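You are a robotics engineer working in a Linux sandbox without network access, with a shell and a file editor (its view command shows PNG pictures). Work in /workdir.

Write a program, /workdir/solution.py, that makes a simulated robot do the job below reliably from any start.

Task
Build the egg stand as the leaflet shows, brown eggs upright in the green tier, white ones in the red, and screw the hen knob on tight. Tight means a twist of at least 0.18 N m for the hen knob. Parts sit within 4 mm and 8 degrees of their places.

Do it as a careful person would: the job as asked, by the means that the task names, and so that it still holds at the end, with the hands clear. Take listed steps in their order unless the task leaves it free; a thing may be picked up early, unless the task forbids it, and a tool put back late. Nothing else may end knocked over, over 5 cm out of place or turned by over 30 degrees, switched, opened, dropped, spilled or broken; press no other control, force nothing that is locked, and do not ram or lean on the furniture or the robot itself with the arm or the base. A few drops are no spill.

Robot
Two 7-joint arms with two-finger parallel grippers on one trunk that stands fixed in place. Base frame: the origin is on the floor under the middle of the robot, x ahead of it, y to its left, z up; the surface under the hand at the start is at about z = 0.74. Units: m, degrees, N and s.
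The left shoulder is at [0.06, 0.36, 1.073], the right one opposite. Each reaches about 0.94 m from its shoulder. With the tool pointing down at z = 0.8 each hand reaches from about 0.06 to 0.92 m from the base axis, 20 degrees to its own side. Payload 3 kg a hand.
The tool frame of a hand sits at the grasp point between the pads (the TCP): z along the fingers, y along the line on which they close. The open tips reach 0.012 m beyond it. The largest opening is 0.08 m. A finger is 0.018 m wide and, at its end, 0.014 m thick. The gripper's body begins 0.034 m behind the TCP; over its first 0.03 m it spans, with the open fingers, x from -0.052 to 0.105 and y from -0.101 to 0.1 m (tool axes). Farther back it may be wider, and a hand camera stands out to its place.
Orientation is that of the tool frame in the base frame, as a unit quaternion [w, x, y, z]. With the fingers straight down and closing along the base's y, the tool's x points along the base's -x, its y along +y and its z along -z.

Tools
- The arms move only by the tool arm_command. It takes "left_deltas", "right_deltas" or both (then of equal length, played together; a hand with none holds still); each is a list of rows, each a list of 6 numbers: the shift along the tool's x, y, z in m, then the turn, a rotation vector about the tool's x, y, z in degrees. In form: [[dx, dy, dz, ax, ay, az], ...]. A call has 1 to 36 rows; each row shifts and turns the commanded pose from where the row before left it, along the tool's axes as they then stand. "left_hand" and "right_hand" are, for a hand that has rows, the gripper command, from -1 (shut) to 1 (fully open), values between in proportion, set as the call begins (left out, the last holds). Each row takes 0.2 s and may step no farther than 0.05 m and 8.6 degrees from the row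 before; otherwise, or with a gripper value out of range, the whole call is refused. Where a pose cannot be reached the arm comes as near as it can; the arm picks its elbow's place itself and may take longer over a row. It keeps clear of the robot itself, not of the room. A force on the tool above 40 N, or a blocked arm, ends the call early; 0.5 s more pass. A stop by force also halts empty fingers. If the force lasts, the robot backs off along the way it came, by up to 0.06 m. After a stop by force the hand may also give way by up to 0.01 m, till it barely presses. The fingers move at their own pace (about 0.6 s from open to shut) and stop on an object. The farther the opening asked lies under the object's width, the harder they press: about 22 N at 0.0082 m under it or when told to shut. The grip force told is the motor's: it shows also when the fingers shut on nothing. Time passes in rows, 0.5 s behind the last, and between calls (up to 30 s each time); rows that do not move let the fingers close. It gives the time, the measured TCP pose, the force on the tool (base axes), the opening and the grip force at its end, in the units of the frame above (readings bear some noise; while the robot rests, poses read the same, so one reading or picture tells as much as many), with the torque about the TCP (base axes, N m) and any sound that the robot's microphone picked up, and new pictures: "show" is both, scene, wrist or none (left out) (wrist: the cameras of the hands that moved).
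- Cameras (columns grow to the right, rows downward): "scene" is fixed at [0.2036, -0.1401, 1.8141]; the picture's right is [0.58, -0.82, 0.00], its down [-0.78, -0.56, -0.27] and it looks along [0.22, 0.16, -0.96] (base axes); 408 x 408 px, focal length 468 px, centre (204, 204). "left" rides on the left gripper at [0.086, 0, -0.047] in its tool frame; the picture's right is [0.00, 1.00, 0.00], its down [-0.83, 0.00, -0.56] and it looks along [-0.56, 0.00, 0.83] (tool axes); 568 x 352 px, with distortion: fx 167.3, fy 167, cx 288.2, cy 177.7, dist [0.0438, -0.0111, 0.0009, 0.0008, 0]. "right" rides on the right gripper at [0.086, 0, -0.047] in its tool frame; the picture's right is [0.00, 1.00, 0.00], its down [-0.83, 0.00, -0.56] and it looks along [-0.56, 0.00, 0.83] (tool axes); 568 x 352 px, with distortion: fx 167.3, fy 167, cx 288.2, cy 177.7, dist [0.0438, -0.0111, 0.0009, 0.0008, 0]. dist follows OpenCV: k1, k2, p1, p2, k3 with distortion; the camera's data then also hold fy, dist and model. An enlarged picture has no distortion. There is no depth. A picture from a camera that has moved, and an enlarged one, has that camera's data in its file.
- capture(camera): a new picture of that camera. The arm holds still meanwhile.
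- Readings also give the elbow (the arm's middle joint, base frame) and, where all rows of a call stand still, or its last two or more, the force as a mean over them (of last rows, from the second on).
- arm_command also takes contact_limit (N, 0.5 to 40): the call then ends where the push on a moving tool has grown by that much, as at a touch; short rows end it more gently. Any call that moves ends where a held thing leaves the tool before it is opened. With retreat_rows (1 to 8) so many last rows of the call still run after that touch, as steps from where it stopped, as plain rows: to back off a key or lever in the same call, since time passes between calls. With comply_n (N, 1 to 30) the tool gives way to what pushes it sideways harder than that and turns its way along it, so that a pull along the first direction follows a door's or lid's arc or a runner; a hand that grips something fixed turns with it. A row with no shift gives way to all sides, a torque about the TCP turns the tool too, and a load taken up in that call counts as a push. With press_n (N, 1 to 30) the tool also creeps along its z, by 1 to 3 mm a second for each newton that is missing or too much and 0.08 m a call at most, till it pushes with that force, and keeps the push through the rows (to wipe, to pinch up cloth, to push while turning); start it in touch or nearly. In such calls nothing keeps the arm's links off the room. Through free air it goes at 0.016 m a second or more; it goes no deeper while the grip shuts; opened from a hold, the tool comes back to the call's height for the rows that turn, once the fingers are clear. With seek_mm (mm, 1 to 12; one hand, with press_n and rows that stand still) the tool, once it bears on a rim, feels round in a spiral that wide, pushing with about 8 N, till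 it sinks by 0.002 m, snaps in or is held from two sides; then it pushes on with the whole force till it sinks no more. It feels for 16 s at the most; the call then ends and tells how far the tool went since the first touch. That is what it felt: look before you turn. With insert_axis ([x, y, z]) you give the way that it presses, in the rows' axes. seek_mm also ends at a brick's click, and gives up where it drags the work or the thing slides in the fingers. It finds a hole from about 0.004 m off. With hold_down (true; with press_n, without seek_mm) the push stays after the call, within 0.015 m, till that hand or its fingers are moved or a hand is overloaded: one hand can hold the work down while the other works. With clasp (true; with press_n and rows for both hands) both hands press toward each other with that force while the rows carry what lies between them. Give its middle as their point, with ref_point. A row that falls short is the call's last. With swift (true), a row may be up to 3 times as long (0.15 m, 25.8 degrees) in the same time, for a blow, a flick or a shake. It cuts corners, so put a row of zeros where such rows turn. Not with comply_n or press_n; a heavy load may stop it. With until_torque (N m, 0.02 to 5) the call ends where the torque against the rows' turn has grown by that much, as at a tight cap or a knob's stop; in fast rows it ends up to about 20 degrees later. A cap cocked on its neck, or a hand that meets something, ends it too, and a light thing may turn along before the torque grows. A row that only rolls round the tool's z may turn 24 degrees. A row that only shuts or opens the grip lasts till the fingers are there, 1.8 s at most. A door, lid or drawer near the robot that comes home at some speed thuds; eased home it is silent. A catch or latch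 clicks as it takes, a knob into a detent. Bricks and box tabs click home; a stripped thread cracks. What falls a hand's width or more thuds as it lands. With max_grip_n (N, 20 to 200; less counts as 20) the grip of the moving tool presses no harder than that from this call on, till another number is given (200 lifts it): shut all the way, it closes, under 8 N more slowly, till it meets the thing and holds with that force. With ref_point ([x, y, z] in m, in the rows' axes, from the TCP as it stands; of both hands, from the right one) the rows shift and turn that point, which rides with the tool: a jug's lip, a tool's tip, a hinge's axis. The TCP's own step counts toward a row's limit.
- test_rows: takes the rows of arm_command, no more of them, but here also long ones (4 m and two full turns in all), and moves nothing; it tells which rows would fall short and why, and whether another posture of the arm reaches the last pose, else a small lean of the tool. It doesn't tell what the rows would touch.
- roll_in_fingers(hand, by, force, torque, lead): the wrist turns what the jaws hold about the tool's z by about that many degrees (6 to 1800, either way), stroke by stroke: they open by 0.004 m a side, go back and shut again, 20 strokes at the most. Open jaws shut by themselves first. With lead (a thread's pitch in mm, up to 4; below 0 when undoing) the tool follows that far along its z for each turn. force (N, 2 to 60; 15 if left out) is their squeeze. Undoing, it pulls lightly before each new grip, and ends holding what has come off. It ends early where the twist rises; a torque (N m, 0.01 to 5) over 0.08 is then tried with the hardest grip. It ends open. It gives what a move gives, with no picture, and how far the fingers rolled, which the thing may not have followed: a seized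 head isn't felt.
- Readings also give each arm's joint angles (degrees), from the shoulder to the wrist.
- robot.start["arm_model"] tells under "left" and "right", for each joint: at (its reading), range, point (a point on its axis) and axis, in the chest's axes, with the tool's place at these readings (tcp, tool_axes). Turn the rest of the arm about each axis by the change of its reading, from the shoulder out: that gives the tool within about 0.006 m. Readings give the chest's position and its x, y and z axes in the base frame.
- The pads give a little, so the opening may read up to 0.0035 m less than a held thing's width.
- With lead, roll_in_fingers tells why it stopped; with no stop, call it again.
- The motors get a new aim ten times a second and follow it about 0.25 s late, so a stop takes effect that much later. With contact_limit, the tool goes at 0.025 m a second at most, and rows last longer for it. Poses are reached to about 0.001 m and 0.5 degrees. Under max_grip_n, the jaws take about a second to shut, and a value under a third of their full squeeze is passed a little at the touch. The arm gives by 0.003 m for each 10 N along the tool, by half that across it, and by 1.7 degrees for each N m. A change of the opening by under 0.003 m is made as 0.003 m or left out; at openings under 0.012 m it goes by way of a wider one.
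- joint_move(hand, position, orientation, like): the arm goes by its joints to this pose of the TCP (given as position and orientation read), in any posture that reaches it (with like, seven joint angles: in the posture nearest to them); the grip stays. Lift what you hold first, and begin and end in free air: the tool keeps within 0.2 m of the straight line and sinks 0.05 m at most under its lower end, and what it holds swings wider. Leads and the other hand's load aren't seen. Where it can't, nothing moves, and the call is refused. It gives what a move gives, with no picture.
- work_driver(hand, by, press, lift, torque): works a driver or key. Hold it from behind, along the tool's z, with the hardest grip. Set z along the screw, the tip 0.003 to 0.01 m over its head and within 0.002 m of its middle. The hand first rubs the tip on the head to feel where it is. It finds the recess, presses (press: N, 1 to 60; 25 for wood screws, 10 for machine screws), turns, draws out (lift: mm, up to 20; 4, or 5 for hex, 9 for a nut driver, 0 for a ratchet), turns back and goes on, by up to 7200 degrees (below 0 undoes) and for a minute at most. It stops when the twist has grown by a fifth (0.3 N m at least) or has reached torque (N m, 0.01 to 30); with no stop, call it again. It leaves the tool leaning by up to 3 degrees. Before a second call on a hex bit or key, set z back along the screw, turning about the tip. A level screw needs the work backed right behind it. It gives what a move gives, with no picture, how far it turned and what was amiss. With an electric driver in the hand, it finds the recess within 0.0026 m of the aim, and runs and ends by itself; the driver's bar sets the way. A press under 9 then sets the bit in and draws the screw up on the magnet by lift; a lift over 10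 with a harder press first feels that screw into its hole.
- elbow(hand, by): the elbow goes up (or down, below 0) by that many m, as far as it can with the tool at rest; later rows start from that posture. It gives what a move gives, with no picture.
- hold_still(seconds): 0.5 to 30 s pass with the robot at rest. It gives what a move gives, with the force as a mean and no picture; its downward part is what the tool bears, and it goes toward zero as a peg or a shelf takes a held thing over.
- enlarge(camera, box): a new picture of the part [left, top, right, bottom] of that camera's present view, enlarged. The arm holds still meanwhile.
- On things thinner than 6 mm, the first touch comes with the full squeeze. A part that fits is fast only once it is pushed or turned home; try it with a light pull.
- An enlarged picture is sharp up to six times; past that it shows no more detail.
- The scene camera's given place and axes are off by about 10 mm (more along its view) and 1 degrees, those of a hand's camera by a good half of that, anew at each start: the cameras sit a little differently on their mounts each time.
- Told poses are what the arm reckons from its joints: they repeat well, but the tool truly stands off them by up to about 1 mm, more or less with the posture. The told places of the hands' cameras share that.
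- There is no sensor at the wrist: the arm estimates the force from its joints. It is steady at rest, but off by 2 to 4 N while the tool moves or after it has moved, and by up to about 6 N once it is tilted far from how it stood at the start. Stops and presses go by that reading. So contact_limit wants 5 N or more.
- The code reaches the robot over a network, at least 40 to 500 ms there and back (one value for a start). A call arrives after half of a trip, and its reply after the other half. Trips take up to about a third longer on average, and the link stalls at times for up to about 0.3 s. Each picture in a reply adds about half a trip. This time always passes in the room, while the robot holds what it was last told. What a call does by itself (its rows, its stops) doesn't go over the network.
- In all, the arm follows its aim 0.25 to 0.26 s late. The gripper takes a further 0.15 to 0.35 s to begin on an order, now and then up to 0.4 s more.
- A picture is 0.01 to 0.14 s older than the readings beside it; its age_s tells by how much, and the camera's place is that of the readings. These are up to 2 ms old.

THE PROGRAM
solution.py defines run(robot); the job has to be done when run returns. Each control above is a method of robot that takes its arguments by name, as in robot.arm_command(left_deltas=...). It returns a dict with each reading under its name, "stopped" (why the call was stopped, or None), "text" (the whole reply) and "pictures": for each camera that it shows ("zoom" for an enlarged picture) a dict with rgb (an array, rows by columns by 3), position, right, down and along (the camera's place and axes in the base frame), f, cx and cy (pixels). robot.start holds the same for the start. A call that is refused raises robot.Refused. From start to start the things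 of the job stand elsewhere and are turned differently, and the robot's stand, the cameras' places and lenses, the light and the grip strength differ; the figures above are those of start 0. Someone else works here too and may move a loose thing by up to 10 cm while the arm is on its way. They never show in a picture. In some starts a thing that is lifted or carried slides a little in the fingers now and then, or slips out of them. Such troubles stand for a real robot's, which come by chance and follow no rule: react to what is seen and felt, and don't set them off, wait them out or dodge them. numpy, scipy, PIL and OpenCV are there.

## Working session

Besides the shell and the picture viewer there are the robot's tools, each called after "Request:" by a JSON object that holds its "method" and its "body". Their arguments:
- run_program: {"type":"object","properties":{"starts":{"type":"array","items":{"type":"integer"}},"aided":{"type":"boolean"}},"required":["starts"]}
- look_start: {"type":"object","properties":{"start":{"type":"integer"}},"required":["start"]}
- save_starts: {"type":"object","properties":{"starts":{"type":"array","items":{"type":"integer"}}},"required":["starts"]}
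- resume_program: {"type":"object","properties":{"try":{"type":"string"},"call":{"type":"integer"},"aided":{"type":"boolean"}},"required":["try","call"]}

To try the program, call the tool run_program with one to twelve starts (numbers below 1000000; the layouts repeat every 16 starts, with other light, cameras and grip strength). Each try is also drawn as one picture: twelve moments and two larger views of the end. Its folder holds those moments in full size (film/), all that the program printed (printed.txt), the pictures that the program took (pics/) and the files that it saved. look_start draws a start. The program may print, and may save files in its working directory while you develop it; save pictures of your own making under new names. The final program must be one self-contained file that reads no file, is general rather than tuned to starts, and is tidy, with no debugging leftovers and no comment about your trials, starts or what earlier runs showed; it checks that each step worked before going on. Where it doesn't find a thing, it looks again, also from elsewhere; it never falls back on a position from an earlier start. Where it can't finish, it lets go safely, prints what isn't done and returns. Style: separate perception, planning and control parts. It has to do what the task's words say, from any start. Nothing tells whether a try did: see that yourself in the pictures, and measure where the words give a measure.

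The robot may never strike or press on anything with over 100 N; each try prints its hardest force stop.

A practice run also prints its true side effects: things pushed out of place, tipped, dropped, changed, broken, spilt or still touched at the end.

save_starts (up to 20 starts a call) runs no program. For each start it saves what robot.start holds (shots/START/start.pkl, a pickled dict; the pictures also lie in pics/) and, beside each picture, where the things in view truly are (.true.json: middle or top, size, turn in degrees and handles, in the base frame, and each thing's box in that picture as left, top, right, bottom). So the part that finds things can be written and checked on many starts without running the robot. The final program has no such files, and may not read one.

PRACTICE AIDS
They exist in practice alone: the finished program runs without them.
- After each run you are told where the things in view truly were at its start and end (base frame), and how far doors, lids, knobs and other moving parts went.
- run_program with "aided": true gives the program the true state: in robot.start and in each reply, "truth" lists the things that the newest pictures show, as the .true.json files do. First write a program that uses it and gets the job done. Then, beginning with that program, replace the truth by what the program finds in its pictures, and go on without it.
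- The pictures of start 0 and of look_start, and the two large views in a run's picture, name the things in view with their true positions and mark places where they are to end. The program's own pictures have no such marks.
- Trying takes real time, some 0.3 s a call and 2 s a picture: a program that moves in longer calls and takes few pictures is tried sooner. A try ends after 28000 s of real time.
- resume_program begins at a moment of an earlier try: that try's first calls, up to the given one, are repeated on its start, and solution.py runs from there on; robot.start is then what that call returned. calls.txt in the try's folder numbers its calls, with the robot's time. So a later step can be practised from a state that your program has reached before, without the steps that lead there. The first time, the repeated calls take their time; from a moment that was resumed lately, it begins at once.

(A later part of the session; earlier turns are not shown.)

```bash
cd /workdir; cat src/50_job.py
```

```text
# ======================================================================================
# The job
# ======================================================================================

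# Where each hand first looks from (position, yaw, lean), and where it waits.
SURVEY = {"right": [((0.40, -0.20, 1.02), 0, 10), ((0.55, -0.25, 1.02), 70, 0), ((0.62, -0.05, 1.03), 0, 25),
                    ((0.52, 0.05, 1.02), -45, 0), ((0.40, 0.10, 1.02), 10, -10)],
          "left": [((0.40, 0.42, 1.02), 0, 10), ((0.55, 0.45, 1.02), -70, 0), ((0.62, 0.25, 1.03), 0, 25),
                   ((0.52, 0.20, 1.02), 70, 0), ((0.42, 0.12, 1.02), 0, -10)]}
PARKING = {"left": make_pose((0.36, 0.48, 1.12), tool_down()), "right": make_pose((0.36, -0.45, 1.12), tool_down())}
SEARCH_GRIDS = ([(x, y) for x in (-0.08, 0.14) for y in (-0.33, -0.11, 0.11, 0.33)],
                [(x, y) for x in (-0.13, 0.03, 0.19) for y in (-0.44, -0.22, 0, 0.22, 0.44)])
OPEN, HOVER = 0.08, 0.06
MOST_MOVES, MOST_TROUBLES = 50, 25
TIGHT = 0.27  # N m, with room to spare over the twist that is asked for.


def globe(point, radius, height=0.035):
    """Points that span a flattened ball."""
    return point + np.array([*(about("z", yaw)[:, 0] * radius for yaw in range(0, 360, 45)), UP * height, -UP * height])


class Job:
    """Builds the stand part by part: look, plan, move, check. One hand works while the other waits."""

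    def __init__(self, robot):
        self.arms = {hand: Arm(robot, hand) for hand in HANDS}
        self.arm = self.arms["left"]
        self.scene = self.planner = None
        self.load = self.taken_at = self.last_seen = None
        self.unfound, self.tight = 0, False

    # ---- getting about

    def travel(self, goal):
        """Takes the hand, and what it holds, to a pose by way of a safe height."""
        arm = self.arm
        path, joints = self.planner.route(arm.hand, arm.aim, goal, arm.opening, self.load)
        if not path:
            raise Trouble(f"no free way for the {arm.hand} hand")
        if self.load:
            arm.go(*path, goal)
        else:
            arm.go(path[0], step=0.04)
            arm.jump(path[-1], joints)
            arm.go(goal, step=0.04)

    def use(self, hand):
        if hand != self.arm.hand:
            self.travel(PARKING[self.arm.hand])
            self.arm = self.arms[hand]

    # ---- looking

    def look(self, point, radius, hand=None, height=0.035):
        """Two enlarged pictures, from different sides, of what lies round a point."""
        hand, tools = self.planner.viewpoints(point, hand or self.arm.hand)
        if not hand:
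            return []
        self.use(hand)
        if self.arm.opening < OPEN - 5 * MM:
            self.arm.go(lifted(self.arm.aim, CARRY_HEIGHT))
            self.arm.set_opening(OPEN)
        views = []
        for tool in sorted(tools, key=lambda tool: angle_between(tool, self.arm.aim)):
            self.travel(tool)
            views.append(self.arm.photograph(globe(point, radius, height)))
        return views

    def survey(self):
        """Finds the board, the leaflet and the foot, and learns from them how the cameras sit."""
        views = []
        for arm in self.arms.values():
            arm.go(lifted(arm.aim, 1.08))
            arm.jump(PARKING[arm.hand], arm.chain.solve(PARKING[arm.hand])[0][0])
        for hand, stations in SURVEY.items():
            arm = self.arms[hand]
            for tool in [*(make_pose(position, tool_down(yaw, lean)) for position, yaw, lean in stations), PARKING[hand]]:
                arm.jump(tool, arm.chain.solve(tool)[0][0])
                if tool is not PARKING[hand]:
                    views.append(arm.photograph())
        self.scene = Scene(views, [self.arms[hand].camera for hand in HANDS])
        self.planner = Planner(self.scene, {hand: arm.chain for hand, arm in self.arms.items()})
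        views += [view for hand in HANDS for view in self.look(self.scene.foot.middle, 0.09, hand, 0.1)]
        self.scene.find_foot(views)
        self.scene.calibrate(views, (3, 2, 1))
        self.scene.find_foot(views)

    def inspect(self, thing, hand=None):
        self.scene.update(self.look(thing.middle, thing.shape.radius + 0.04, hand), Floorplan.round(thing.middle, 0.12))

    def search(self):
        """Looks for lacking parts: where one was last seen, then all over the board and round it."""
        scene = self.scene
        points = [] if self.last_seen is None else [self.last_seen]
        for grid in SEARCH_GRIDS:
            tiles = [apply(scene.board.pose, (x, y, 0)) for x, y in grid]
            start = self.arm.aim[:3, 3] if self.last_seen is None else self.last_seen
            points += sorted(tiles, key=lambda tile: np.linalg.norm(tile - start))
        inspected = []
        for point in points:
            if scene.missing:
                point = np.append(point[:2], TABLE + 0.025)
                scene.update(self.look(point, 0.15), Floorplan.round(point, 0.16))
            for thing in list(scene.loose):
                if thing.score < SURE and thing in scene.loose and np.linalg.norm(thing.middle - point) < 0.16:
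                    if all(np.linalg.norm(thing.middle - place) > 0.01 for place in inspected):
                        inspected.append(thing.middle)
                        self.inspect(thing)
        self.last_seen, self.unfound = None, scene.missing

    def review(self, seat):
        self.scene.review(seat, self.look(self.scene.seated(seat).middle, 0.06, height=0.06))

    def check_stand(self, served=None):
        """Looks at the stand, above all at the seat just served, and again more closely at what seems amiss."""
        scene = self.scene
        for radius in (0.1, 0.2, 0.1):
            point = (scene.foot.middle + scene.seated(served).middle) / 2 if served else scene.foot.middle
            views = self.look(point, radius, height=0.1)
            if scene.follow_stand(views):
                break
            scene.find_foot(views)
        else:
            raise Trouble("the stand is not where it was")
        for seat in scene.doubts(views, served):
            self.review(seat)

    # ---- moving a part

    def reach_down(self, tool, opening):
        """Brings the fingers, with this opening, down to a pose from just above it."""
        self.arm.set_opening(opening)
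        self.arm.go(shifted(tool, UP * (HOVER - 0.01)))
        if not self.arm.lower(tool, 8, 2.5 * MM):
            raise Trouble("the fingers met something on their way down")

    def approach(self, plan):
        """Brings the fingers to their place at a part, after a last look from just above. Returns that place."""
        thing = plan.thing
        self.travel(shifted(thing.pose @ plan.grip, UP * HOVER))
        if not self.scene.confirm(thing, self.arm.photograph(globe(thing.middle, thing.shape.radius + 0.015))):
            raise Trouble("the part is not where it was")
        self.reach_down(thing.pose @ plan.grip, plan.opening)
        return thing.pose @ plan.grip

    def take(self, plan):
        arm, thing = self.arm, plan.thing
        self.taken_at = self.approach(plan)
        arm.set_opening(0)
        if not -7 * MM < arm.opening - plan.width < 4 * MM:
            arm.set_opening(plan.opening)
            raise Trouble("the fingers did not shut on the part")
        self.scene.loose.remove(thing)
        self.load = thing.moved(invert(arm.pose) @ thing.pose)
        arm.go(shifted(arm.aim, UP * 0.03), step=0.01)

    def line_up(self, plan):
        """Carries the part over its goal and sees how it lies in the fingers. Returns the tool pose at the goal."""
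        arm, scene, seat, goal = self.arm, self.scene, plan.seat, plan.goal
        on_stand = plan.kind == "to_seat"
        rise = scene.foot.pose[2, 3] + STUD_TOP + 0.012 - goal[2, 3] if on_stand and seat.shape is not EGG else 0.04
        self.travel(shifted(goal @ invert(self.load.pose), UP * rise))
        frame = [globe(arm.pose[:3, 3], 0.035), *([globe(scene.foot.pose[:3, 3], 0.05)] if on_stand else [])]
        view = arm.photograph(np.concatenate(frame))
        load = self.load = scene.find_in_hand(self.load, view)
        if on_stand:
            held, in_seat = [load.moved(arm.pose @ load.pose)], invert(scene.seated(seat).pose) @ goal
            if not scene.follow_stand([view], held):
                raise Trouble("the stand is not where it was")
            goal = scene.seated(seat).pose @ in_seat
        tool = goal @ invert(load.pose)
        arm.go(shifted(tool, UP * (rise - 0.004)))
        return tool

    def let_go(self, opening, seat=None):
        """Opens the fingers and lifts them off the part, which stays in a seat or loose."""
        arm, load = self.arm, self.load
        part, self.load = load.moved(arm.pose @ load.pose), None
        arm.set_opening(opening)
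        if seat:
            self.scene.fill(seat, part)
        else:
            self.scene.loose.append(part)
        arm.go(shifted(arm.aim, UP * HOVER), step=0.015)

    def put(self, plan):
        """Lowers the held part to its goal; if it catches on the way, it is lifted and lined up again."""
        arm, on_post = self.arm, plan.kind == "to_seat" and plan.seat.shape is not EGG
        for _ in range(3):
            tool = self.line_up(plan)
            if on_post and plan.seat.shape is HEN:
                done = self.start_hen(tool)
            elif on_post:
                done = arm.lower(tool, 7, max(3 * MM, self.scene.foot.pose[2, 3] + POST_TOP - 6 * MM - plan.goal[2, 3]))
            else:
                done = arm.lower(shifted(tool, -UP * 1.5 * MM), 5, 7 * MM)
            if arm.opening < plan.width / 2:
                raise Trouble("the part slipped out")
            if done:
                return self.let_go(plan.opening, plan.seat if plan.kind == "to_seat" else None)
        raise Trouble(f"the {plan.seat.name} does not go down")

    def shove(self, plan):
        shift = plan.goal[:3, 3] - plan.thing.pose[:3, 3]
        tool = self.approach(plan)
        self.arm.move(shifted(tool, shift), step=0.005, contact_limit=10)
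        plan.thing.pose = shifted(plan.thing.pose, shift * (1 - 0.01 / np.linalg.norm(shift)))
        back = shifted(self.arm.aim, -0.15 * shift)
        self.arm.go(back, shifted(back, UP * HOVER), step=0.015)

    def advance(self, seat):
        """Makes the next move towards filling a seat."""
        scene = self.scene
        if scene.stack and scene.lacking(seat) > 0 and scene.missing > self.unfound:
            self.review(seat)
            if seat.thing:
                return
        if scene.missing > self.unfound or not scene.like(seat):
            self.search()
        plan = self.planner.decide(seat) if scene.like(seat) else None
        if not plan:
            for thing in scene.like(seat):
                scene.loose.remove(thing)
            raise Trouble(f"no {seat.name} is found that a hand can take")
        thing = plan.thing
        self.last_seen = thing.middle
        self.inspect(thing, plan.hand)
        if thing in scene.loose and scene.sits(thing, seat):
            scene.fill(seat, thing)
        plan = self.planner.anew(plan) if thing in scene.loose else None
        if not plan:
            return
        self.use(plan.hand)
        if plan.kind == "shove":
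            return self.shove(plan)
        self.take(plan)
        self.put(plan)
        self.last_seen = plan.goal[:3, 3]
        if plan.kind == "to_seat":
            self.check_stand(seat)

    # ---- the hen

    def start_hen(self, tool):
        """Sets the held hen on the stud and gives it half a turn. Returns whether it went on."""
        arm, entered = self.arm, tool[2, 3] + 10 * MM
        arm.lower(shifted(tool, UP * 6 * MM), 7, 0.02)
        arm.press(6)
        if arm.pose[2, 3] > entered:
            arm.press(8, seek_mm=3)
            arm.aim = arm.pose
        if arm.pose[2, 3] > entered:
            return False
        arm.screw(STROKE, 10, until_torque=0.25)
        return True

    def tighten(self):
        """Turns the hen down stroke by stroke till the twist is high enough."""
        scene, seat = self.scene, self.scene.seats[-1]
        plan = self.planner.tightening(seat)
        if not plan:
            raise Trouble("no hand can turn the hen")
        self.use(plan.hand)
        arm, on_foot = self.arm, invert(scene.foot.pose) @ plan.goal @ plan.grip
        self.travel(shifted(scene.foot.pose @ on_foot, UP * HOVER))
        if not scene.follow_stand([arm.photograph(globe(scene.foot.middle, 0.1, 0.1))]):
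            raise Trouble("the stand is not where it was")
        self.reach_down(scene.foot.pose @ on_foot, plan.opening)
        free = []
        for _ in range(24):
            arm.set_opening(0)
            if arm.opening < plan.width - 7 * MM:
                raise Trouble("the hen is not between the fingers")
            free.append(arm.twist())
            stopped = arm.screw(STROKE, 10, until_torque=0.25)
            if stopped:
                self.tight = self.pull_tight(np.median(free))
            arm.set_opening(plan.opening)
            if stopped:
                break
            arm.screw(-STROKE, 20)
        arm.go(shifted(arm.aim, UP * HOVER), step=0.015)
        self.check_stand(seat)
        self.tight &= bool(seat.thing) and seat.thing.pose[2, 3] < scene.seated(seat).pose[2, 3] + 2 * MM

    def pull_tight(self, free):
        """Turns on in small steps. Returns whether the twist, over its reading at rest, came high enough."""
        for _ in range(8):
            if self.arm.twist() - free > TIGHT:
                return True
            self.arm.screw(1, 1)
        return False

    # ---- the whole

    def recover(self):
        """Frees the hand, putting back what it holds, and gets clear."""
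        arm = self.arm
        arm.aim = arm.pose
        if self.load and arm.opening < 8 * MM:
            self.load, self.last_seen = None, arm.pose[:3, 3]
        if self.load:
            try:
                self.travel(shifted(self.taken_at, UP * 0.04))
                arm.lower(shifted(self.taken_at, -UP * MM), 5, 0.02)
            finally:
                if arm.opening < 8 * MM:
                    self.load, self.last_seen = None, arm.pose[:3, 3]
                elif distance(arm.pose, self.taken_at) < 0.02:
                    self.let_go(arm.opening + 0.012)
        elif 8 * MM < arm.opening < OPEN - 5 * MM and arm.reading("grip_force") > 8:
            arm.set_opening(arm.opening + 0.012)
        arm.go(lifted(arm.aim, CARRY_HEIGHT), step=0.02)

    def build(self):
        troubles, shaken = 0, False
        for _ in range(MOST_MOVES):
            try:
                if shaken:
                    self.recover()
                    self.check_stand()
                    shaken = False
                seat = next((seat for seat in self.scene.seats if not seat.thing), None)
                if seat:
                    self.advance(seat)
                elif not self.tight:
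                    self.tighten()
                else:
                    return
            except Trouble as trouble:
                print(f"Trying again: {trouble}.")
                troubles, shaken = troubles + 1, True
                if troubles > MOST_TROUBLES:
                    return

    def finish(self):
        """Lets go, takes the hand away and tells what is not done."""
        if self.scene:
            try:
                self.recover()
                self.travel(PARKING[self.arm.hand])
            except Trouble as trouble:
                print(f"The hand could not be cleared: {trouble}.")
        undone = [seat.name for seat in (self.scene.seats if self.scene else leaflet_order()) if not seat.thing]
        if undone or not self.tight:
            print("Not done:", ", ".join([*undone, *([] if self.tight else ["tightening the hen knob"])]))
        else:
            print("The egg stand is built and the hen knob is tight.")


def run(robot):
    job = Job(robot)
    try:
        job.survey()
        job.build()
    except Trouble as trouble:
        print(f"Stopped: {trouble}.")
    job.finish()
```

```bash
cd /workdir; cat src/25_finding.py
```

```text
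# ======================================================================================
# Perception: finding the things and keeping track of them
# ======================================================================================

TABLE = 0.74
LIKELY, SURE = 0.55, 0.65  # Scores from which a part is kept in mind, and from which it is believed.


def leaning(tilts, yaws, rolls=(0,)):
    return [about("z", yaw) @ about("y", lean) @ about("z", roll) for lean, yaw, roll in product(tilts, yaws, rolls)]


COLLAR_RESTS = [np.eye(3), *leaning([35, 60], range(0, 360, 45)), *leaning([90], range(0, 180, 20))]
RESTS = {SHORT_COLLAR: COLLAR_RESTS, LONG_COLLAR: COLLAR_RESTS,
         EGG: [np.eye(3), *leaning([45], range(0, 360, 60)), *leaning([90], range(0, 360, 40))],
         HEN: [*leaning([0], range(0, 360, 30)), *leaning([90], range(0, 360, 20), (90, 270)),
               *leaning([90], range(0, 360, 30), (0, 45, 135, 180, 225, 315))]}
SHAPES_OF_COLOUR = {"white": (EGG, HEN), "brown": (EGG, SHORT_COLLAR, LONG_COLLAR)}


class Floorplan:
    """A grid over a part of the table."""
    STEP = 4 * MM

    def __init__(self, low=(0.16, -0.56), high=(1.14, 0.86)):
        self.x, self.y = np.meshgrid(*(np.arange(a, b, self.STEP) for a, b in zip(low, high)), indexing="ij")

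    @classmethod
    def round(cls, point, radius):
        return cls(point[:2] - radius, point[:2] + radius)

    def at(self, z):
        return np.dstack([self.x, self.y, np.full(self.x.shape, z)])

    def locate(self, shape, evidence, z, yaws, allowed=True):
        """The level pose in which the shape's footprint stands out most from the evidence round it."""
        best, size = (-np.inf, None), 2 * int(shape.radius / self.STEP) + 15
        for yaw in yaws:
            footprint = np.zeros((size, size), np.uint8)
            cells = np.round((shape.points @ about("z", yaw).T)[:, :2] / self.STEP).astype(int) + size // 2
            footprint[cells[:, 0], cells[:, 1]] = 1
            footprint = cv2.morphologyEx(footprint, cv2.MORPH_CLOSE, np.ones((3, 3)))
            border = cv2.dilate(footprint, np.ones((11, 11))) - footprint
            contrast = allowed * cv2.filter2D(evidence, -1, footprint / footprint.sum() - border / border.sum(),
                                              borderType=cv2.BORDER_CONSTANT)
            cell = np.unravel_index(np.argmax(contrast), contrast.shape)
            if contrast[cell] > best[0]:
                best = contrast[cell], make_pose((self.x[cell], self.y[cell], z), about("z", yaw))
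        return best[1]

    def peaks(self, evidence, z, least):
        evidence = cv2.GaussianBlur(evidence, (0, 0), 6 * MM / self.STEP, borderType=cv2.BORDER_CONSTANT)
        cells = (evidence >= ndimage.maximum_filter(evidence, 7)) & (evidence > least)
        return list(zip(evidence[cells], self.at(z)[cells]))


def edge_support(thing, shifts, views):
    """For each shift of the thing, how many edges of the right direction lie near its outline."""
    total, count = np.zeros(len(shifts)), 10
    for view in views:
        points, ways = view.outline(thing, count=50)
        if len(points) > 5:
            points = apply(thing.pose, points)
            x, y = view.across(points, ways @ thing.pose[:3, :3].T).T
            slide = view.project(thing.middle + shifts) - view.project(thing.middle)
            grain = view.sample(view.grain, view.project(points) + slide[:, None])
            total += grain.reshape(len(shifts), -1) @ np.column_stack([x * x - y * y, 2 * x * y]).ravel()
            count += len(points)
    return total / count


def best_fit(guesses, views, others, reaches=(4, 3, 2, 1), freedom=FREE, axes=np.eye(3), by_colour=False):
    """Fits each guess at a thing and returns the one that the pictures bear out best."""
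    for thing in guesses:
        fit([thing], views, others, reaches, [freedom], axes=axes)
        thing.score = agreement(thing, views, others) * (colour_agreement(thing, views, others) if by_colour else 1)
    return max(guesses, key=lambda thing: thing.score)


def upside_down(thing):
    flip = make_pose(thing.shape.middle, about("y", 180)) @ make_pose(-thing.shape.middle)
    return thing.moved(thing.pose @ flip)


def clashes(thing, other):
    """Whether two parts claim the same room."""
    return np.linalg.norm(thing.middle - other.middle) < 0.85 * (CORE[thing.shape] + CORE[other.shape])


class Scene:
    """What is known of the table: board, leaflet, foot, the parts on the stand and the loose ones."""

    def __init__(self, views, cameras):
        self.seats = leaflet_order()
        self.loose, self.cameras = [], cameras
        plan, top = Floorplan(), TABLE + BOARD_SIZE[2] * MM
        self.board = self.find_board(plan, top, views)
        near = (np.abs(self.on_board(plan.at(top)))[..., :2] < (0.24, 0.47)).all(2)
        self.foot = Thing(FOOT, plan.locate(FOOT, share_of_colour("dark", plan.at(top), views), top, [0], near))
        fit([self.board, self.foot], views, (), (25, 18, 12, 8, 5), [LEVEL] * 2, self.cameras, 200)
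        for view in views:
            view.camera.doubt = 1.5 * MM
            view.place()
        self.loose = [self.locate_tier(shape, plan, views) for shape in TIERS]
        self.calibrate(views, (6, 4, 3, 2))
        self.leaflet = self.find_leaflet(plan, views)
        self.clutter = self.find_clutter(plan, views)

    # ---- the board and what stands round it

    def find_board(self, plan, top, views):
        def warmth(camera, points, percentile=50):
            tones = [view.tones(points) for view in views if view.camera is camera]
            return np.percentile(np.concatenate([value[seen] for value, _, seen in tones]), percentile)

        for camera in self.cameras:
            camera.table_warmth = warmth(camera, plan.at(TABLE), 80)
            camera.board_warmth = camera.table_warmth - 0.12
        cream, white = (share_of_colour(colour, plan.at(top), views) for colour in ("cream", "white"))
        pose = plan.locate(BOARD, cream, top, range(-24, 25, 3))
        near = np.linalg.norm(plan.at(top) - pose[:3, 3], axis=2) < 0.08
        pose = plan.locate(BOARD, cream + white, top, heading(pose) + np.arange(-3, 4), near)
        beside = np.concatenate([Floorplan((-0.14, y), (0.2, y + 0.06)).at(TABLE - top) for y in (-0.47, 0.41)], 1)
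        for camera in self.cameras:
            camera.board_warmth = warmth(camera, apply(pose, Floorplan((-0.14, -0.15), (0.14, 0.37)).at(0)))
            camera.table_warmth = max(warmth(camera, apply(pose, beside)), camera.board_warmth + 0.08)
        return Thing(BOARD, pose)

    def find_leaflet(self, plan, views):
        behind = (np.abs(self.on_board(plan.at(TABLE)) - (0.35, 0, 0))[..., :2] < (0.11, 0.3)).all(2)
        white = share_of_colour("white", plan.at(TABLE), views)
        leaflet = Thing(LEAFLET, plan.locate(LEAFLET_HEM, white, TABLE, range(-24, 25, 3), behind))
        fit([leaflet], views, [self.foot], (20, 12, 8, 5), [SLIDING], count=200)
        return leaflet

    def find_clutter(self, plan, views):
        """Points a hand's width over whatever covers the table beside the board."""
        ground, local = plan.at(TABLE), self.on_board(plan.at(TABLE))
        seen = sum(view.tones(ground)[2] for view in views) >= 2
        covered = seen & (share_of_colour("bare", ground, views) < 0.15)
        covered = ndimage.binary_opening(covered, np.ones((15, 15)))
        covered &= (np.abs(local[..., 1]) > 0.42) & (local[..., 0] > -0.12)
        rim = covered & ~ndimage.binary_erosion(covered)
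        return np.concatenate([plan.at(TABLE + rise)[rim] for rise in np.arange(0.01, 0.08, 0.01)]
                              + [plan.at(TABLE + 0.08)[::2, ::2][covered[::2, ::2]]])

    def calibrate(self, views, reaches):
        """Fits the cameras' mounts together with the large things."""
        things = [self.board, self.foot, *(thing for thing in self.loose if thing.shape in TIERS)]
        fit(things, views, [thing for thing in self.loose if thing not in things], reaches,
            [LEVEL] * len(things), self.cameras, 200)

    def on_board(self, points):
        return apply(invert(self.board.pose), points)

    @cached_property
    def board_heights(self):
        """Height over the board's top on a millimetre grid, and the grid's middle."""
        x, y = np.abs(np.meshgrid(np.arange(-170, 171), np.arange(-400, 401), indexing="ij"))
        height = np.where((x < BOARD_SIZE[0] / 2) & (y < BOARD_SIZE[1] / 2), 0, -BOARD_SIZE[2])
        for tray_x, tray_y in TRAYS:
            x, y = np.abs(np.meshgrid(np.arange(-170, 171) - tray_x, np.arange(-400, 401) - tray_y, indexing="ij"))
            solid = (x < TRAY_SIZE[0] / 2) & (y < TRAY_SIZE[1] / 2) & (np.hypot(x, y - HOLE_OFFSET) > HOLE_RADIUS)
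            height[solid] = TRAY_SIZE[2]
        return height * MM, np.array([170, 400])

    def ground(self, points):
        """Height of the table, the board, a tray or the wall at the points."""
        height, middle = self.board_heights
        local = (points[..., :2] - self.board.pose[:2, 3]) @ self.board.pose[:2, :2]
        cells = np.clip(np.round(local / MM).astype(int) + middle, 0, 2 * middle)
        return self.board.pose[2, 3] + height[cells[..., 0], cells[..., 1]] + (local[..., 1] > WALL)

    # ---- what is where

    @property
    def stack(self):
        return [seat.thing for seat in self.seats if seat.thing]

    def things(self, without=None):
        return [thing for thing in (self.board, self.leaflet, self.foot, *self.stack, *self.loose) if thing is not without]

    def around(self, point, without=None):
        return [thing for thing in self.things(without) if np.linalg.norm(thing.middle - point) < 0.15 + thing.shape.radius]

    def seated(self, seat):
        """A part as it would sit in its seat."""
        twist = heading(invert(self.foot.pose) @ seat.tier.thing.pose) if seat.tier and seat.tier.thing else 0
        return Thing(seat.shape, self.foot.pose @ make_pose(rotation=about("z", twist)) @ seat.pose, seat.colour)

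    def like(self, model):
        return [thing for thing in self.loose if (thing.shape, thing.colour) == (model.shape, model.colour)]

    def lacking(self, model):
        """How many parts of this kind are neither on the stand nor known to lie loose."""
        empty = [seat for seat in self.seats if (seat.shape, seat.colour) == (model.shape, model.colour) and not seat.thing]
        return len(empty) - len(self.like(model))

    def from_post(self, point):
        return np.linalg.norm((point - self.foot.pose[:3, 3])[..., :2], axis=-1)

    # ---- the loose parts

    def locate_tier(self, shape, plan, views):
        top = self.board.pose[2, 3]
        evidence = share_of_colour(TIERS[shape], plan.at(top + 4 * MM), views)
        return Thing(shape, plan.locate(shape, evidence, top, range(0, 90, 6)), TIERS[shape])

    def guesses(self, shape, colour, spot, views, resting=True):
        """The three likeliest poses of a part near a spot; if resting, it bears on the ground."""
        side = np.arange(-15, 16, 3) * MM
        across = np.array(list(product(side, side, [0])))
        found = []
        for rotation in RESTS[shape]:
            thing = Thing(shape, make_pose(spot - rotation @ shape.middle, rotation), colour)
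            if resting:
                points = apply(thing.pose, shape.corners[::3]) + across[:, None]
                rest = (self.ground(points) - points[..., 2]).max(1)
                shifts = np.concatenate([across + np.outer(rest + rise * MM, UP) for rise in (-3, 0, 4)])
            else:
                shifts = np.concatenate([across + UP * rise for rise in side])
            support = edge_support(thing, shifts, views)
            thing.pose, thing.score = shifted(thing.pose, shifts[np.argmax(support)]), support.max()
            found.append(thing)
        return sorted(found, key=lambda thing: -thing.score)[:3]

    def identify(self, spot, colour, views):
        """The part of this colour, in the pose, that best explains the pictures at a spot."""
        views = sorted((view for view in views if view.sees(spot)), key=lambda view: -view.scale(spot))[:5]
        best = None
        for shape in SHAPES_OF_COLOUR[colour]:
            thing = best_fit(self.guesses(shape, colour, spot, views), views, self.around(spot), by_colour=True)
            if best is None or thing.score > best.score:
                best = thing
            if best.shape is EGG and best.score > 0.7:
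                break
        return best

    def refit(self, thing, views):
        """Fits a loose part anew, also as the things that it is easily taken for."""
        guesses = [thing.moved(thing.pose)]
        if thing.shape is EGG and tilt(thing.pose) > 30:
            guesses.append(upside_down(thing))
        best = best_fit(guesses, views, self.around(thing.middle, thing), by_colour=thing.shape not in TIERS)
        thing.pose, thing.score = best.pose, best.score
        self.settle(thing)

    def settle(self, thing):
        """Takes out the small errors of a part that must be bearing on the ground."""
        if thing.shape in COLLARS and tilt(thing.pose) > 120:
            thing.pose = upside_down(thing).pose
        base = thing.pose[:3, 3]
        if tilt(thing.pose) < 4 and base[2] < self.ground(base) + 3 * MM:
            level = about("z", heading(thing.pose))
            thing.pose = make_pose(thing.middle - level @ thing.shape.middle, level)
        points = thing.points
        gap = (points[:, 2] - self.ground(points)).min()
        if abs(gap) < 2.5 * MM and np.ptp(self.ground(points)) < MM:
            thing.pose = shifted(thing.pose, -UP * gap)

    def spots(self, plan, views):
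        """Places that show a part's colour in most pictures, the likeliest first."""
        spots = []
        for colour, rise in product(SHAPES_OF_COLOUR, (0.053, 0.035, 0.017)):
            points = plan.at(TABLE + rise)
            local, by_leaflet = self.on_board(points), apply(invert(self.leaflet.pose), points)
            room = points[..., 2] - self.ground(points) > (0.02 if colour == "white" and rise > 0.02 else 0.005)
            room &= (by_leaflet[..., 0] < -0.098 + 0.36 * rise) | (np.abs(by_leaflet[..., 1]) > 0.215)
            room &= (local[..., 0] > -0.2) & (sum(view.sees(points) for view in views) >= 2)
            peaks = plan.peaks(room * share_of_colour(colour, points, views), TABLE + rise, 0.4)
            spots += [(value + 5 * rise, spot, colour) for value, spot in peaks]
        return [(spot, colour) for _, spot, colour in sorted(spots, key=lambda spot: -spot[0])]

    def in_sight(self, thing, views):
        others = [other for other in self.around(thing.middle) if other is not self.board]
        return sum(view.exposed(thing, others) > 0.65 for view in views) >= 2

    @property
    def missing(self):
        return len(self.seats) - len(self.stack) - sum(thing.score > SURE for thing in self.loose)

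    def update(self, views, plan):
        """Checks the loose parts that the pictures show, and looks for those that are missing."""
        seen = [thing for thing in self.loose if self.in_sight(thing, views)]
        for thing in seen:
            self.refit(thing, views)
        doubtful = [thing for thing in seen if thing.score < SURE]
        self.loose = [thing for thing in self.loose if thing not in doubtful]
        if not self.missing:
            return
        found = list(doubtful)
        for shape, colour in TIERS.items():
            if self.lacking(Thing(shape, None, colour)) > 0:
                tier = self.locate_tier(shape, plan, views)
                found.append(best_fit([tier], views, self.around(tier.middle), (6, 4, 3, 2)))
        for spot, colour in self.spots(plan, views):
            sure = [*self.stack, *(thing for thing in (*self.loose, *found) if thing.score > SURE)]
            if not any(np.linalg.norm((spot - thing.middle)[:2]) < CORE[thing.shape] + 4 * MM for thing in sure):
                found.append(self.identify(spot, colour, views))
        for thing in sorted(found, key=lambda thing: -thing.score):
            if thing.score > LIKELY:
                self.admit(thing, seen)

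    def admit(self, thing, seen):
        """Adds a part in place of less likely ones. One too many stands for one that is not in sight: it was moved."""
        rivals = [other for other in (*self.stack, *self.loose) if clashes(thing, other)]
        if any(other in self.stack or other.score > thing.score for other in rivals):
            return
        self.loose = [other for other in self.loose if other not in rivals]
        if self.lacking(thing) <= 0:
            weaker = [other for other in self.like(thing) if other.score < min(SURE, thing.score)]
            unseen = [other for other in self.like(thing) if other not in seen and thing.score > SURE]
            if not weaker and not unseen:
                return
            self.loose.remove(min(weaker, key=lambda other: other.score) if weaker else
                              min(unseen, key=lambda other: np.linalg.norm(other.middle - thing.middle)))
        self.settle(thing)
        self.loose.append(thing)
        seen.append(thing)

    def confirm(self, thing, view):
        """Refines a part's place with a close picture. Returns whether the part still is where it was."""
        closer = best_fit([thing.moved(thing.pose)], [view], self.around(thing.middle, thing), (3, 2, 1, 1), RESTING)
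        if closer.score < 0.45 or np.linalg.norm(closer.middle - thing.middle) > 4 * MM:
            return False
        thing.pose = closer.pose
        self.settle(thing)
        return True

    def find_in_hand(self, load, view):
        """A held part in the tool frame: as it was taken, unless the picture shows clearly that it has slid."""
        def slid(shift, degrees):
            return load.moved(view.tool @ make_pose(shift, about("y", degrees)) @ load.pose)

        axes, others = view.tool[:3, :3], self.around(view.tool[:3, 3])
        best = best_fit([slid(0, 0)], [view], others, (3, 2, 1, 1), IN_HAND, axes)
        if best.score < 0.6:
            swings = (0,) if load.shape is EGG else (-16, -8, 0, 8, 16)
            guesses = [slid(-axes[2] * drop * MM, degrees) for drop, degrees in product((0, 4, 8, 12), swings)]
            wider = best_fit(guesses, [view], others, (4, 3, 2, 1), IN_HAND, axes)
            best = wider if wider.score > best.score + 0.15 else best
        return best.moved(invert(view.tool) @ best.pose) if best.score > 0.45 else load

    # ---- the stand

    def place_foot(self, pose):
        pose = at_height(pose, self.foot.pose[2, 3])
        for thing in self.stack:
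            thing.pose = pose @ invert(self.foot.pose) @ thing.pose
        self.foot.pose = pose

    def follow_stand(self, views, held=()):
        """Refines the stand's place and the twist of its tiers. Returns whether the pictures bear the stand out."""
        stand = [self.foot, *self.stack]
        others = [thing for thing in (*self.around(self.foot.middle), *held) if thing not in stand]
        parts = [thing.moved(thing.pose) for thing in stand]
        fit(parts, views, others, (4, 3, 2, 1), [SHIFTING])
        self.foot.score = max(agreement(part, views, [other for other in (*parts, *others) if other is not part])
                              for part in parts)
        if self.foot.score < 0.45 or distance(parts[0].pose, self.foot.pose) > 4 * MM:
            return False
        self.place_foot(make_pose(parts[0].pose[:3, 3], self.foot.pose[:3, :3]))
        for seat in self.seats:
            if seat.thing and seat.shape in TIERS:
                tier = best_fit([seat.thing.moved(seat.thing.pose)], views,
                                [*self.around(seat.thing.middle, seat.thing), *held], freedom=ON_POST)
                if tier.score > 0.6:
                    seat.thing.pose = make_pose(self.seated(seat).pose[:3, 3], tier.pose[:3, :3])
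            elif seat.thing and seat.shape is EGG:
                seat.thing.pose = self.seated(seat).pose
        return True

    def find_foot(self, views):
        """Looks for the foot round its last place. Its square post, or a tier on it, shows its heading."""
        pose, z = self.foot.pose, self.foot.pose[2, 3]
        others = [thing for thing in self.around(self.foot.middle, self.foot) if thing not in self.stack]
        plan = Floorplan.round(pose[:3, 3], 0.2)
        places = [pose, plan.locate(FOOT, share_of_colour("dark", plan.at(z + 6 * MM), views), z, [heading(pose)])]
        pose = best_fit([self.foot.moved(place) for place in places], views, others, (8, 5, 3), SHIFTING).pose
        tiers = [seat for seat in self.seats if seat.thing and seat.shape in TIERS]
        shape, seat, step = (tiers[-1].shape, tiers[-1].pose, 6) if tiers else (FOOT, np.eye(4), 10)
        turned = [Thing(shape, pose @ make_pose(rotation=about("z", yaw)) @ seat) for yaw in range(-45, 45, step)]
        best = best_fit(turned, views, others, (3, 2, 1), SLIDING)
        if best.score > 0.45:
            self.place_foot(best.pose @ invert(seat))

    def look_for_seated(self, seat, views):
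        """The seat's part, if the pictures show it in the seat or above it."""
        model = self.seated(seat)
        others = self.around(model.middle, seat.thing)
        if seat.shape is EGG:
            thing = best_fit([(seat.thing or model).moved((seat.thing or model).pose)], views, others, (5, 4, 3, 2, 1, 1))
            if thing.score < SURE:
                guesses = self.guesses(EGG, seat.colour, model.middle + UP * 6 * MM, views, resting=False)
                thing = max(thing, best_fit(guesses, views, others), key=lambda thing: thing.score)
        else:
            shifts = np.outer(np.arange(0, STUD_TOP - seat.pose[2, 3], 2 * MM), UP)
            guesses = [model.moved(model.pose)]
            for yaw in range(0, 360, 20) if seat.shape is HEN else [0]:
                guess = model.moved(model.pose @ make_pose(rotation=about("z", yaw)))
                support = edge_support(guess, shifts, views)
                guesses.append(Thing(seat.shape, shifted(guess.pose, shifts[np.argmax(support)]), seat.colour, support.max()))
            guesses[1:] = sorted(guesses[1:], key=lambda guess: -guess.score)[:3]
            thing = best_fit(guesses, views, others, freedom=ON_POST * (1, 1, 1, 1, 1, 4 if seat.shape is HEN else 1))
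        return thing if thing.score > 0.6 else None

    def sits(self, thing, seat):
        """Whether a part is in its seat. The hen counts as soon as it stands on the stud."""
        offset = thing.middle - self.seated(seat).middle
        if seat.shape is HEN:
            return self.from_post(thing.pose[:3, 3]) < 3 * MM and -3 * MM < offset[2] < 11 * MM and tilt(thing.pose) < 8
        if seat.shape is EGG:
            return np.linalg.norm(offset[:2]) < 3.2 * MM and abs(offset[2]) < 5 * MM and tilt(thing.pose) < 5.5
        return np.linalg.norm(offset) < 3.5 * MM

    def fill(self, seat, thing):
        """Notes that a part sits in a seat. Only the hen's own pose is kept, for it is yet to be turned down."""
        seat.thing = thing if seat.shape is HEN else self.seated(seat)
        self.loose = [other for other in self.loose if other is not thing and not clashes(other, seat.thing)]

    def doubts(self, views, served):
        """Of the seat last served and the eggs in sight, those that the pictures do not show to be in order."""
        doubts = []
        for seat in self.seats:
            if seat.thing and (seat is served or seat.shape is EGG and self.in_sight(seat.thing, views)):
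                thing = self.look_for_seated(seat, views)
                if not thing or not self.sits(thing, seat):
                    doubts.append(seat)
                elif seat.shape is HEN:
                    self.fill(seat, thing)
        return doubts

    def review(self, seat, views):
        """Settles what is in a seat. What sits badly counts as loose; what the post runs through cannot be gone."""
        thing = self.look_for_seated(seat, views)
        if thing and self.sits(thing, seat):
            self.fill(seat, thing)
        elif thing and thing.score > SURE:
            seat.thing = None
            self.admit(thing, [])
        elif not thing and seat.thing and seat.shape in (EGG, HEN) and self.in_sight(seat.thing, views):
            seat.thing = None
```

```bash
cd /workdir; cat src/00_head.py src/10_models.py
```

```text
"""Builds the egg stand: collar, green tier, brown eggs, long collar, red tier, white eggs, collar, hen.

Lengths are in metres. A pose is a 4 x 4 matrix. A part's own frame has its origin in the middle
of its underside and z along its axis.
"""
from dataclasses import dataclass, replace
from functools import cached_property
from itertools import combinations, cycle, product

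import cv2
import numpy as np
from scipy import ndimage
from scipy.spatial.transform import Rotation

MM = 0.001
HANDS = ("left", "right")
UP = np.array([0.0, 0.0, 1.0])


# ======================================================================================
# Geometry
# ======================================================================================

def turn(vector):
    """Rotation matrix of a rotation vector (radians)."""
    return cv2.Rodrigues(np.array(vector, float))[0]


def turn_vector(matrix):
    return Rotation.from_matrix(matrix).as_rotvec()


def about(axis, degrees):
    return turn(np.eye(3)["xyz".index(axis)] * np.radians(degrees))


def make_pose(position=(0, 0, 0), rotation=np.eye(3)):
    pose = np.eye(4)
    pose[:3, :3], pose[:3, 3] = rotation, position
    return pose


def invert(pose):
    return make_pose(-pose[:3, :3].T @ pose[:3, 3], pose[:3, :3].T)


def apply(pose, points):
    return np.asarray(points) @ pose[:3, :3].T + pose[:3, 3]


def shifted(pose, shift):
    return make_pose(pose[:3, 3] + shift, pose[:3, :3])


def at_height(pose, z):
    return shifted(pose, UP * (z - pose[2, 3]))


def heading(pose):
    """Direction of a pose's x axis about the vertical, in degrees."""
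    return np.degrees(np.arctan2(pose[1, 0], pose[0, 0]))


def tilt(pose):
    """Angle between a pose's z axis and the vertical, in degrees."""
    return np.degrees(np.arccos(np.clip(pose[2, 2], -1, 1)))


def distance(a, b):
    return np.linalg.norm(a[:3, 3] - b[:3, 3])


def angle_between(a, b):
    return np.degrees(np.linalg.norm(turn_vector(a[:3, :3].T @ b[:3, :3])))


def between(a, b, step, step_degrees):
    """Evenly spaced poses from just after a up to b."""
    count = int(max(1, np.ceil(distance(a, b) / step), np.ceil(angle_between(a, b) / step_degrees)))
    swing = turn_vector(a[:3, :3].T @ b[:3, :3])
    return [make_pose(a[:3, 3] + t * (b[:3, 3] - a[:3, 3]), a[:3, :3] @ turn(t * swing))
            for t in np.arange(1, count + 1) / count]


def tool_down(yaw=0.0, lean=0.0):
    """Fingers down and the camera looking towards `yaw`; a lean above 0 lifts the camera's side."""
    return about("z", yaw) @ about("y", lean) @ np.diag([-1.0, 1.0, -1.0])


class Chain:
    """Kinematics of one arm, for many postures at once."""

    def __init__(self, model, chest):
        self.zero = np.radians(model["at"])
        self.limits = np.radians(model["range"])
        self.points = apply(chest, model["point"])
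        axes = np.array(model["axis"]) @ chest[:3, :3].T
        self.axes = axes / np.linalg.norm(axes, axis=1, keepdims=True)
        self.twists = np.zeros((7, 4, 4))
        self.twists[:, :3, :3] = np.cross(np.eye(3), self.axes[:, None])
        self.twists[:, :3, 3] = np.cross(self.points, self.axes)
        tool = Rotation.from_matrix(np.array(model["tool_axes"]).T).as_matrix()
        self.tool = chest @ make_pose(model["tcp"], tool)
        self.shoulder = self.points[0]
        self.roll_sense = np.sign(self.axes[6] @ self.tool[:3, 2])

    def forward(self, joints):
        """Tool poses, and each joint's point and axis."""
        joints = np.atleast_2d(joints)
        angles = (joints - self.zero)[..., None, None]
        frames = np.eye(4) + np.sin(angles) * self.twists + (1 - np.cos(angles)) * (self.twists @ self.twists)
        for joint in range(1, 7):
            frames[:, joint] = frames[:, joint - 1] @ frames[:, joint]
        points = (frames[..., :3, :3] @ self.points[..., None])[..., 0] + frames[..., :3, 3]
        return frames[:, 6] @ self.tool, points, (frames[..., :3, :3] @ self.axes[..., None])[..., 0]

    def solve(self, poses, spare=True):
        """Elbow-up postures for the poses, and a cost for each: infinite where out of reach or without room to spare."""
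        poses = np.reshape(poses, (-1, 4, 4))
        way = poses[:, :3, 3] - 0.2 * poses[:, :3, 2] - self.shoulder
        joints = np.tile(np.radians([0.0, 15, 0, 115, 0, 55, 0]), (len(poses), 1))
        joints[:, 0] = np.arctan2(way[:, 1], way[:, 0]) * np.sign(self.axes[0, 2])
        low, high = self.limits.T
        for _ in range(24):
            tool, points, axes = self.forward(joints)
            twist = (tool[:, :3, :3].transpose(0, 2, 1) @ poses[:, :3, :3])
            roll = np.arctan2(twist[:, 1, 0] - twist[:, 0, 1], twist[:, 0, 0] + twist[:, 1, 1])
            joints[:, 6] += roll * self.roll_sense
            error = np.hstack([poses[:, :3, 3] - tool[:, :3, 3],
                               0.3 * np.cross(tool[:, :3, 2], poses[:, :3, 2])])
            if np.abs(error).max(initial=0) < 0.1 * MM:
                break
            swing = axes - (axes @ tool[:, :3, 2:3]) * tool[:, None, :3, 2]
            jacobian = np.concatenate([np.cross(axes, tool[:, None, :3, 3] - points), 0.3 * swing], 2)
            jacobian = jacobian[:, :6].transpose(0, 2, 1)
            normal = jacobian.transpose(0, 2, 1) @ jacobian + np.diag([1e-4, 1e-4, 1.0, 1e-4, 1e-4, 1e-4])
            step = np.linalg.solve(normal, jacobian.transpose(0, 2, 1) @ error[..., None])[..., 0]
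            step[:, 2] = 0
            step *= 0.35 / np.maximum(0.35, np.abs(step).max(1, keepdims=True))
            joints[:, :6] = np.clip(joints[:, :6] + step, low[:6], high[:6])
        middle = (low[6] + high[6]) / 2
        joints[:, 6] = (joints[:, 6] - middle + np.pi) % (2 * np.pi) - np.pi + middle
        cost = self.strain(joints) if spare else np.zeros(len(joints))
        cost[np.linalg.norm(error, axis=1) > 2 * MM] = np.inf
        return joints, cost

    def strain(self, joints):
        """How near a posture is to a joint's end, a stretched elbow or a straight wrist."""
        angles = np.degrees(joints)
        low, high = np.degrees(self.limits.T)
        room = np.minimum(angles - low, high - angles)
        cost = np.clip(1 - room / 25, 0, None).sum(1)
        cost += np.clip((60 - angles[:, 3]) / 20, 0, None) + np.clip((20 - angles[:, 5]) / 15, 0, None)
        cost[(room.min(1) < 6) | (room[:, 6] < 12) | (angles[:, 3] < 38)] = np.inf
        return cost


# ======================================================================================
# Models of the things (sizes in millimetres)
# ======================================================================================

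def lathe(profile, sides=24, at=(0, 0, 0), rotation=np.eye(3), stretch=(1, 1, 1)):
    """A closed (radius, height) outline swept round z, as a grid of corner points.

    With four sides the radius is half the width across the flats.
    """
    radius, height = np.array(profile, float).T
    radius = np.maximum(radius, 0.001) * (np.sqrt(2) if sides == 4 else 1)
    angle = (np.arange(sides) + 0.5) * 2 * np.pi / sides
    grid = np.stack([np.outer(radius, np.cos(angle)), np.outer(radius, np.sin(angle)),
                     np.outer(height, np.ones(sides))], -1)
    return ((grid * stretch) @ rotation.T + at) * MM


def tube(inner, outer, low, high):
    return [(inner, low), (outer, low), (outer, high), (inner, high)]


def block(size, at, rotation=np.eye(3)):
    return lathe(tube(0, 0.5, -0.5, 0.5), 4, at, rotation, size)


def plate(corners, thickness):
    """A convex plate in the x-z plane, its corners given clockwise."""
    x, z = np.array(corners, float).T
    rim, across = np.column_stack([x, 0 * x, z]), np.array([0, thickness / 2, 0])
    middle = rim.mean(0) + (rim - rim.mean(0)) * 1e-4
    return np.stack([middle - across, rim - across, rim + across, middle + across]) * MM


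def ball(size, at):
    angle = np.linspace(0, np.pi, 11)
    return lathe(np.column_stack([np.sin(angle), -np.cos(angle)]) / 2, 20, at, stretch=size)


class Shape:
    """A solid made of swept pieces: its flat faces, their edges, and points spread over it."""

    def __init__(self, *grids, spacing=3 * MM):
        faces, edges, sides = [], [], []
        for grid in grids:
            number = sum(map(len, faces)) + np.arange(grid[..., 0].size).reshape(grid.shape[:2])
            along, across = np.roll(grid, -1, 1), np.roll(grid, -1, 0)
            faces.append(np.stack([grid, along, np.roll(along, -1, 0), across], 2).reshape(-1, 4, 3))
            for axis, end in enumerate((along, across)):
                edges.append(np.stack([grid, end], 2).reshape(-1, 2, 3))
                sides.append(np.stack([number, np.roll(number, 1, axis)], 2).reshape(-1, 2))
        faces, edges, sides = map(np.concatenate, (faces, edges, sides))
        normals = np.cross(faces[:, 2] - faces[:, 0], faces[:, 3] - faces[:, 1])
        width = np.linalg.norm(faces[:, [1, 2]] - faces[:, [0, 3]], axis=2).max(1)
        real = width > 0.6 * MM
        keep = real[sides].all(1) & (np.linalg.norm(edges[:, 1] - edges[:, 0], axis=1) > 0.6 * MM)
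        self.faces = faces[real]
        self.normals = normals[real] / np.linalg.norm(normals[real], axis=1, keepdims=True)
        self.levels = (self.normals * self.faces[:, 0]).sum(1)
        self.edges, self.sides = edges[keep], (np.cumsum(real) - 1)[sides[keep]]
        self.sharp = np.prod(self.normals[self.sides], 1).sum(1) < 0.8
        self.corners = np.unique(self.faces.reshape(-1, 3).round(6), axis=0)
        self.middle = (self.corners.min(0) + self.corners.max(0)) / 2
        self.radius = np.linalg.norm(self.corners - self.middle, axis=1).max()
        self.points = self.spread(spacing)

    def spread(self, spacing):
        points = []
        for a, b, c, d in self.faces:
            u, v = (np.linspace(0, 1, 2 + int(max(np.linalg.norm(p), np.linalg.norm(q)) / spacing))
                    for p, q in ((b - a, c - d), (d - a, c - b)))
            near, far = a + np.outer(u, b - a), d + np.outer(u, c - d)
            points.append((near + v[:, None, None] * (far - near)).reshape(-1, 3))
        points = np.concatenate(points)
        points = np.concatenate([self.corners, points])
        return points[np.unique(np.round(points / spacing), axis=0, return_index=True)[1]]


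def collar_shape(height):
    return Shape(lathe([(10.5, 0), (14.5, 0), (14.5, height), (10.5, height), (8.8, height - 2), (8.8, 2)], 32))


def tier_shape(reach, first_arm):
    pieces = [lathe(tube(6.4, 14, 0, 24), 4)]
    for arm in range(4):
        way = about("z", first_arm + 90 * arm)
        pieces.append(lathe(tube(17.4, 23.5, 0, 5.7), 32, way @ (reach, 0, 0)))
        pieces.append(block((reach - 32, 9.8, 5.4), way @ ((reach - 10) / 2, 0, 2.7), way))
    return Shape(*pieces)


EGG = Shape(lathe([(0, 0), (8, 0), (12.9, 4), (18.3, 10.5), (20.5, 18), (21.3, 25), (20.3, 33), (17.4, 41.5),
                   (13.3, 49), (8.2, 54), (0, 56)], 32))
SHORT_COLLAR, LONG_COLLAR = collar_shape(18), collar_shape(40)
GREEN_TIER, RED_TIER = tier_shape(64, 0), tier_shape(54, 45)
FOOT = Shape(lathe([(0, 0), (62, 0), (62, 4), (14, 18), (0, 18)], 64),
             lathe([(0, 17), (5.9, 17), (5.9, 133), (3, 140), (0, 140)], 4),
             lathe([(0, 139), (3.9, 139), (3.9, 154.6), (3.2, 155.6), (0, 155.6)], 16))
HEN = Shape(lathe([(4, 0), (13, 0), (13, 16), (10.9, 19), (4, 19)]),
            ball((40, 27, 24.7), (0, 0, 29.2)),
            lathe([(0, 32), (6.5, 32), (6.5, 47), (3, 53), (0, 53.5)], 16, (12, 0, 0)),
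            plate([(7.5, 51), (7.5, 56.2), (12, 58.6), (16.5, 56.2), (16.5, 51)], 3),
            lathe([(0, 0), (2.2, 0), (0.8, 4.5), (0, 4.5)], 6, (17.8, 0, 46.5), about("y", 90)),
            plate([(-20, 33), (-23.2, 51), (-17.8, 51), (-9.6, 39)], 5.7))
BOARD_SIZE, TRAY_SIZE, HOLE_RADIUS, HOLE_OFFSET = (318.5, 778, 9), (56, 137, 14), 17.5, 37.5
WALL = 0.57  # A wall stands by the table's left end, a little farther than this from the board's middle.
TRAYS = [(-105, -237.5), (-35, -275), (35, -237.5), (105, -275)]
BOARD = Shape(block(BOARD_SIZE, (0, 0, -4.5)), *[block(TRAY_SIZE, (x, y, 7)) for x, y in TRAYS], spacing=4 * MM)
LEAFLET = Shape(plate([(-96.5, 0), (0, 265), (96.5, 0)], 420), spacing=4 * MM)
LEAFLET_HEM = Shape(block((30, 420, 1), (-81.5, 0, 0)))

COLLARS, TIERS = (SHORT_COLLAR, LONG_COLLAR), {GREEN_TIER: "green", RED_TIER: "red"}
ROUND = (EGG, *COLLARS)
CORE = {EGG: 21 * MM, HEN: 14 * MM, SHORT_COLLAR: 11 * MM, LONG_COLLAR: 14 * MM, GREEN_TIER: 14 * MM, RED_TIER: 14 * MM}
POST_TOP, STUD_TOP, THREAD_PITCH = 133 * MM, 156 * MM, 1.25 * MM


@dataclass(eq=False)
class Seat:
    """A part's place on the stand, in the foot's frame, and the part that was seen to sit there."""
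    name: str
    shape: Shape
    colour: str
    pose: np.ndarray
    tier: object = None
    thing: object = None


def leaflet_order():
    """The seats in the leaflet's order. Opposite rings follow each other, so the tier stays level."""
    def on_post(name, shape, colour, height):
        return Seat(name, shape, colour, make_pose(UP * height * MM))

    def in_rings(tier, colour, reach, first_arm):
        return [Seat(f"{colour} egg", EGG, colour,
                     shifted(tier.pose, about("z", first_arm + arm) @ (reach, 0, -4) * MM), tier)
                for arm in (0, 180, 90, 270)]

    green, red = on_post("green tier", GREEN_TIER, "green", 36), on_post("red tier", RED_TIER, "red", 100)
    return [on_post("lower short collar", SHORT_COLLAR, "brown", 18), green, *in_rings(green, "brown", 64, 0),
            on_post("long collar", LONG_COLLAR, "brown", 60), red, *in_rings(red, "white", 54, 45),
            on_post("upper short collar", SHORT_COLLAR, "brown", 124), on_post("hen knob", HEN, "white", 142)]
```

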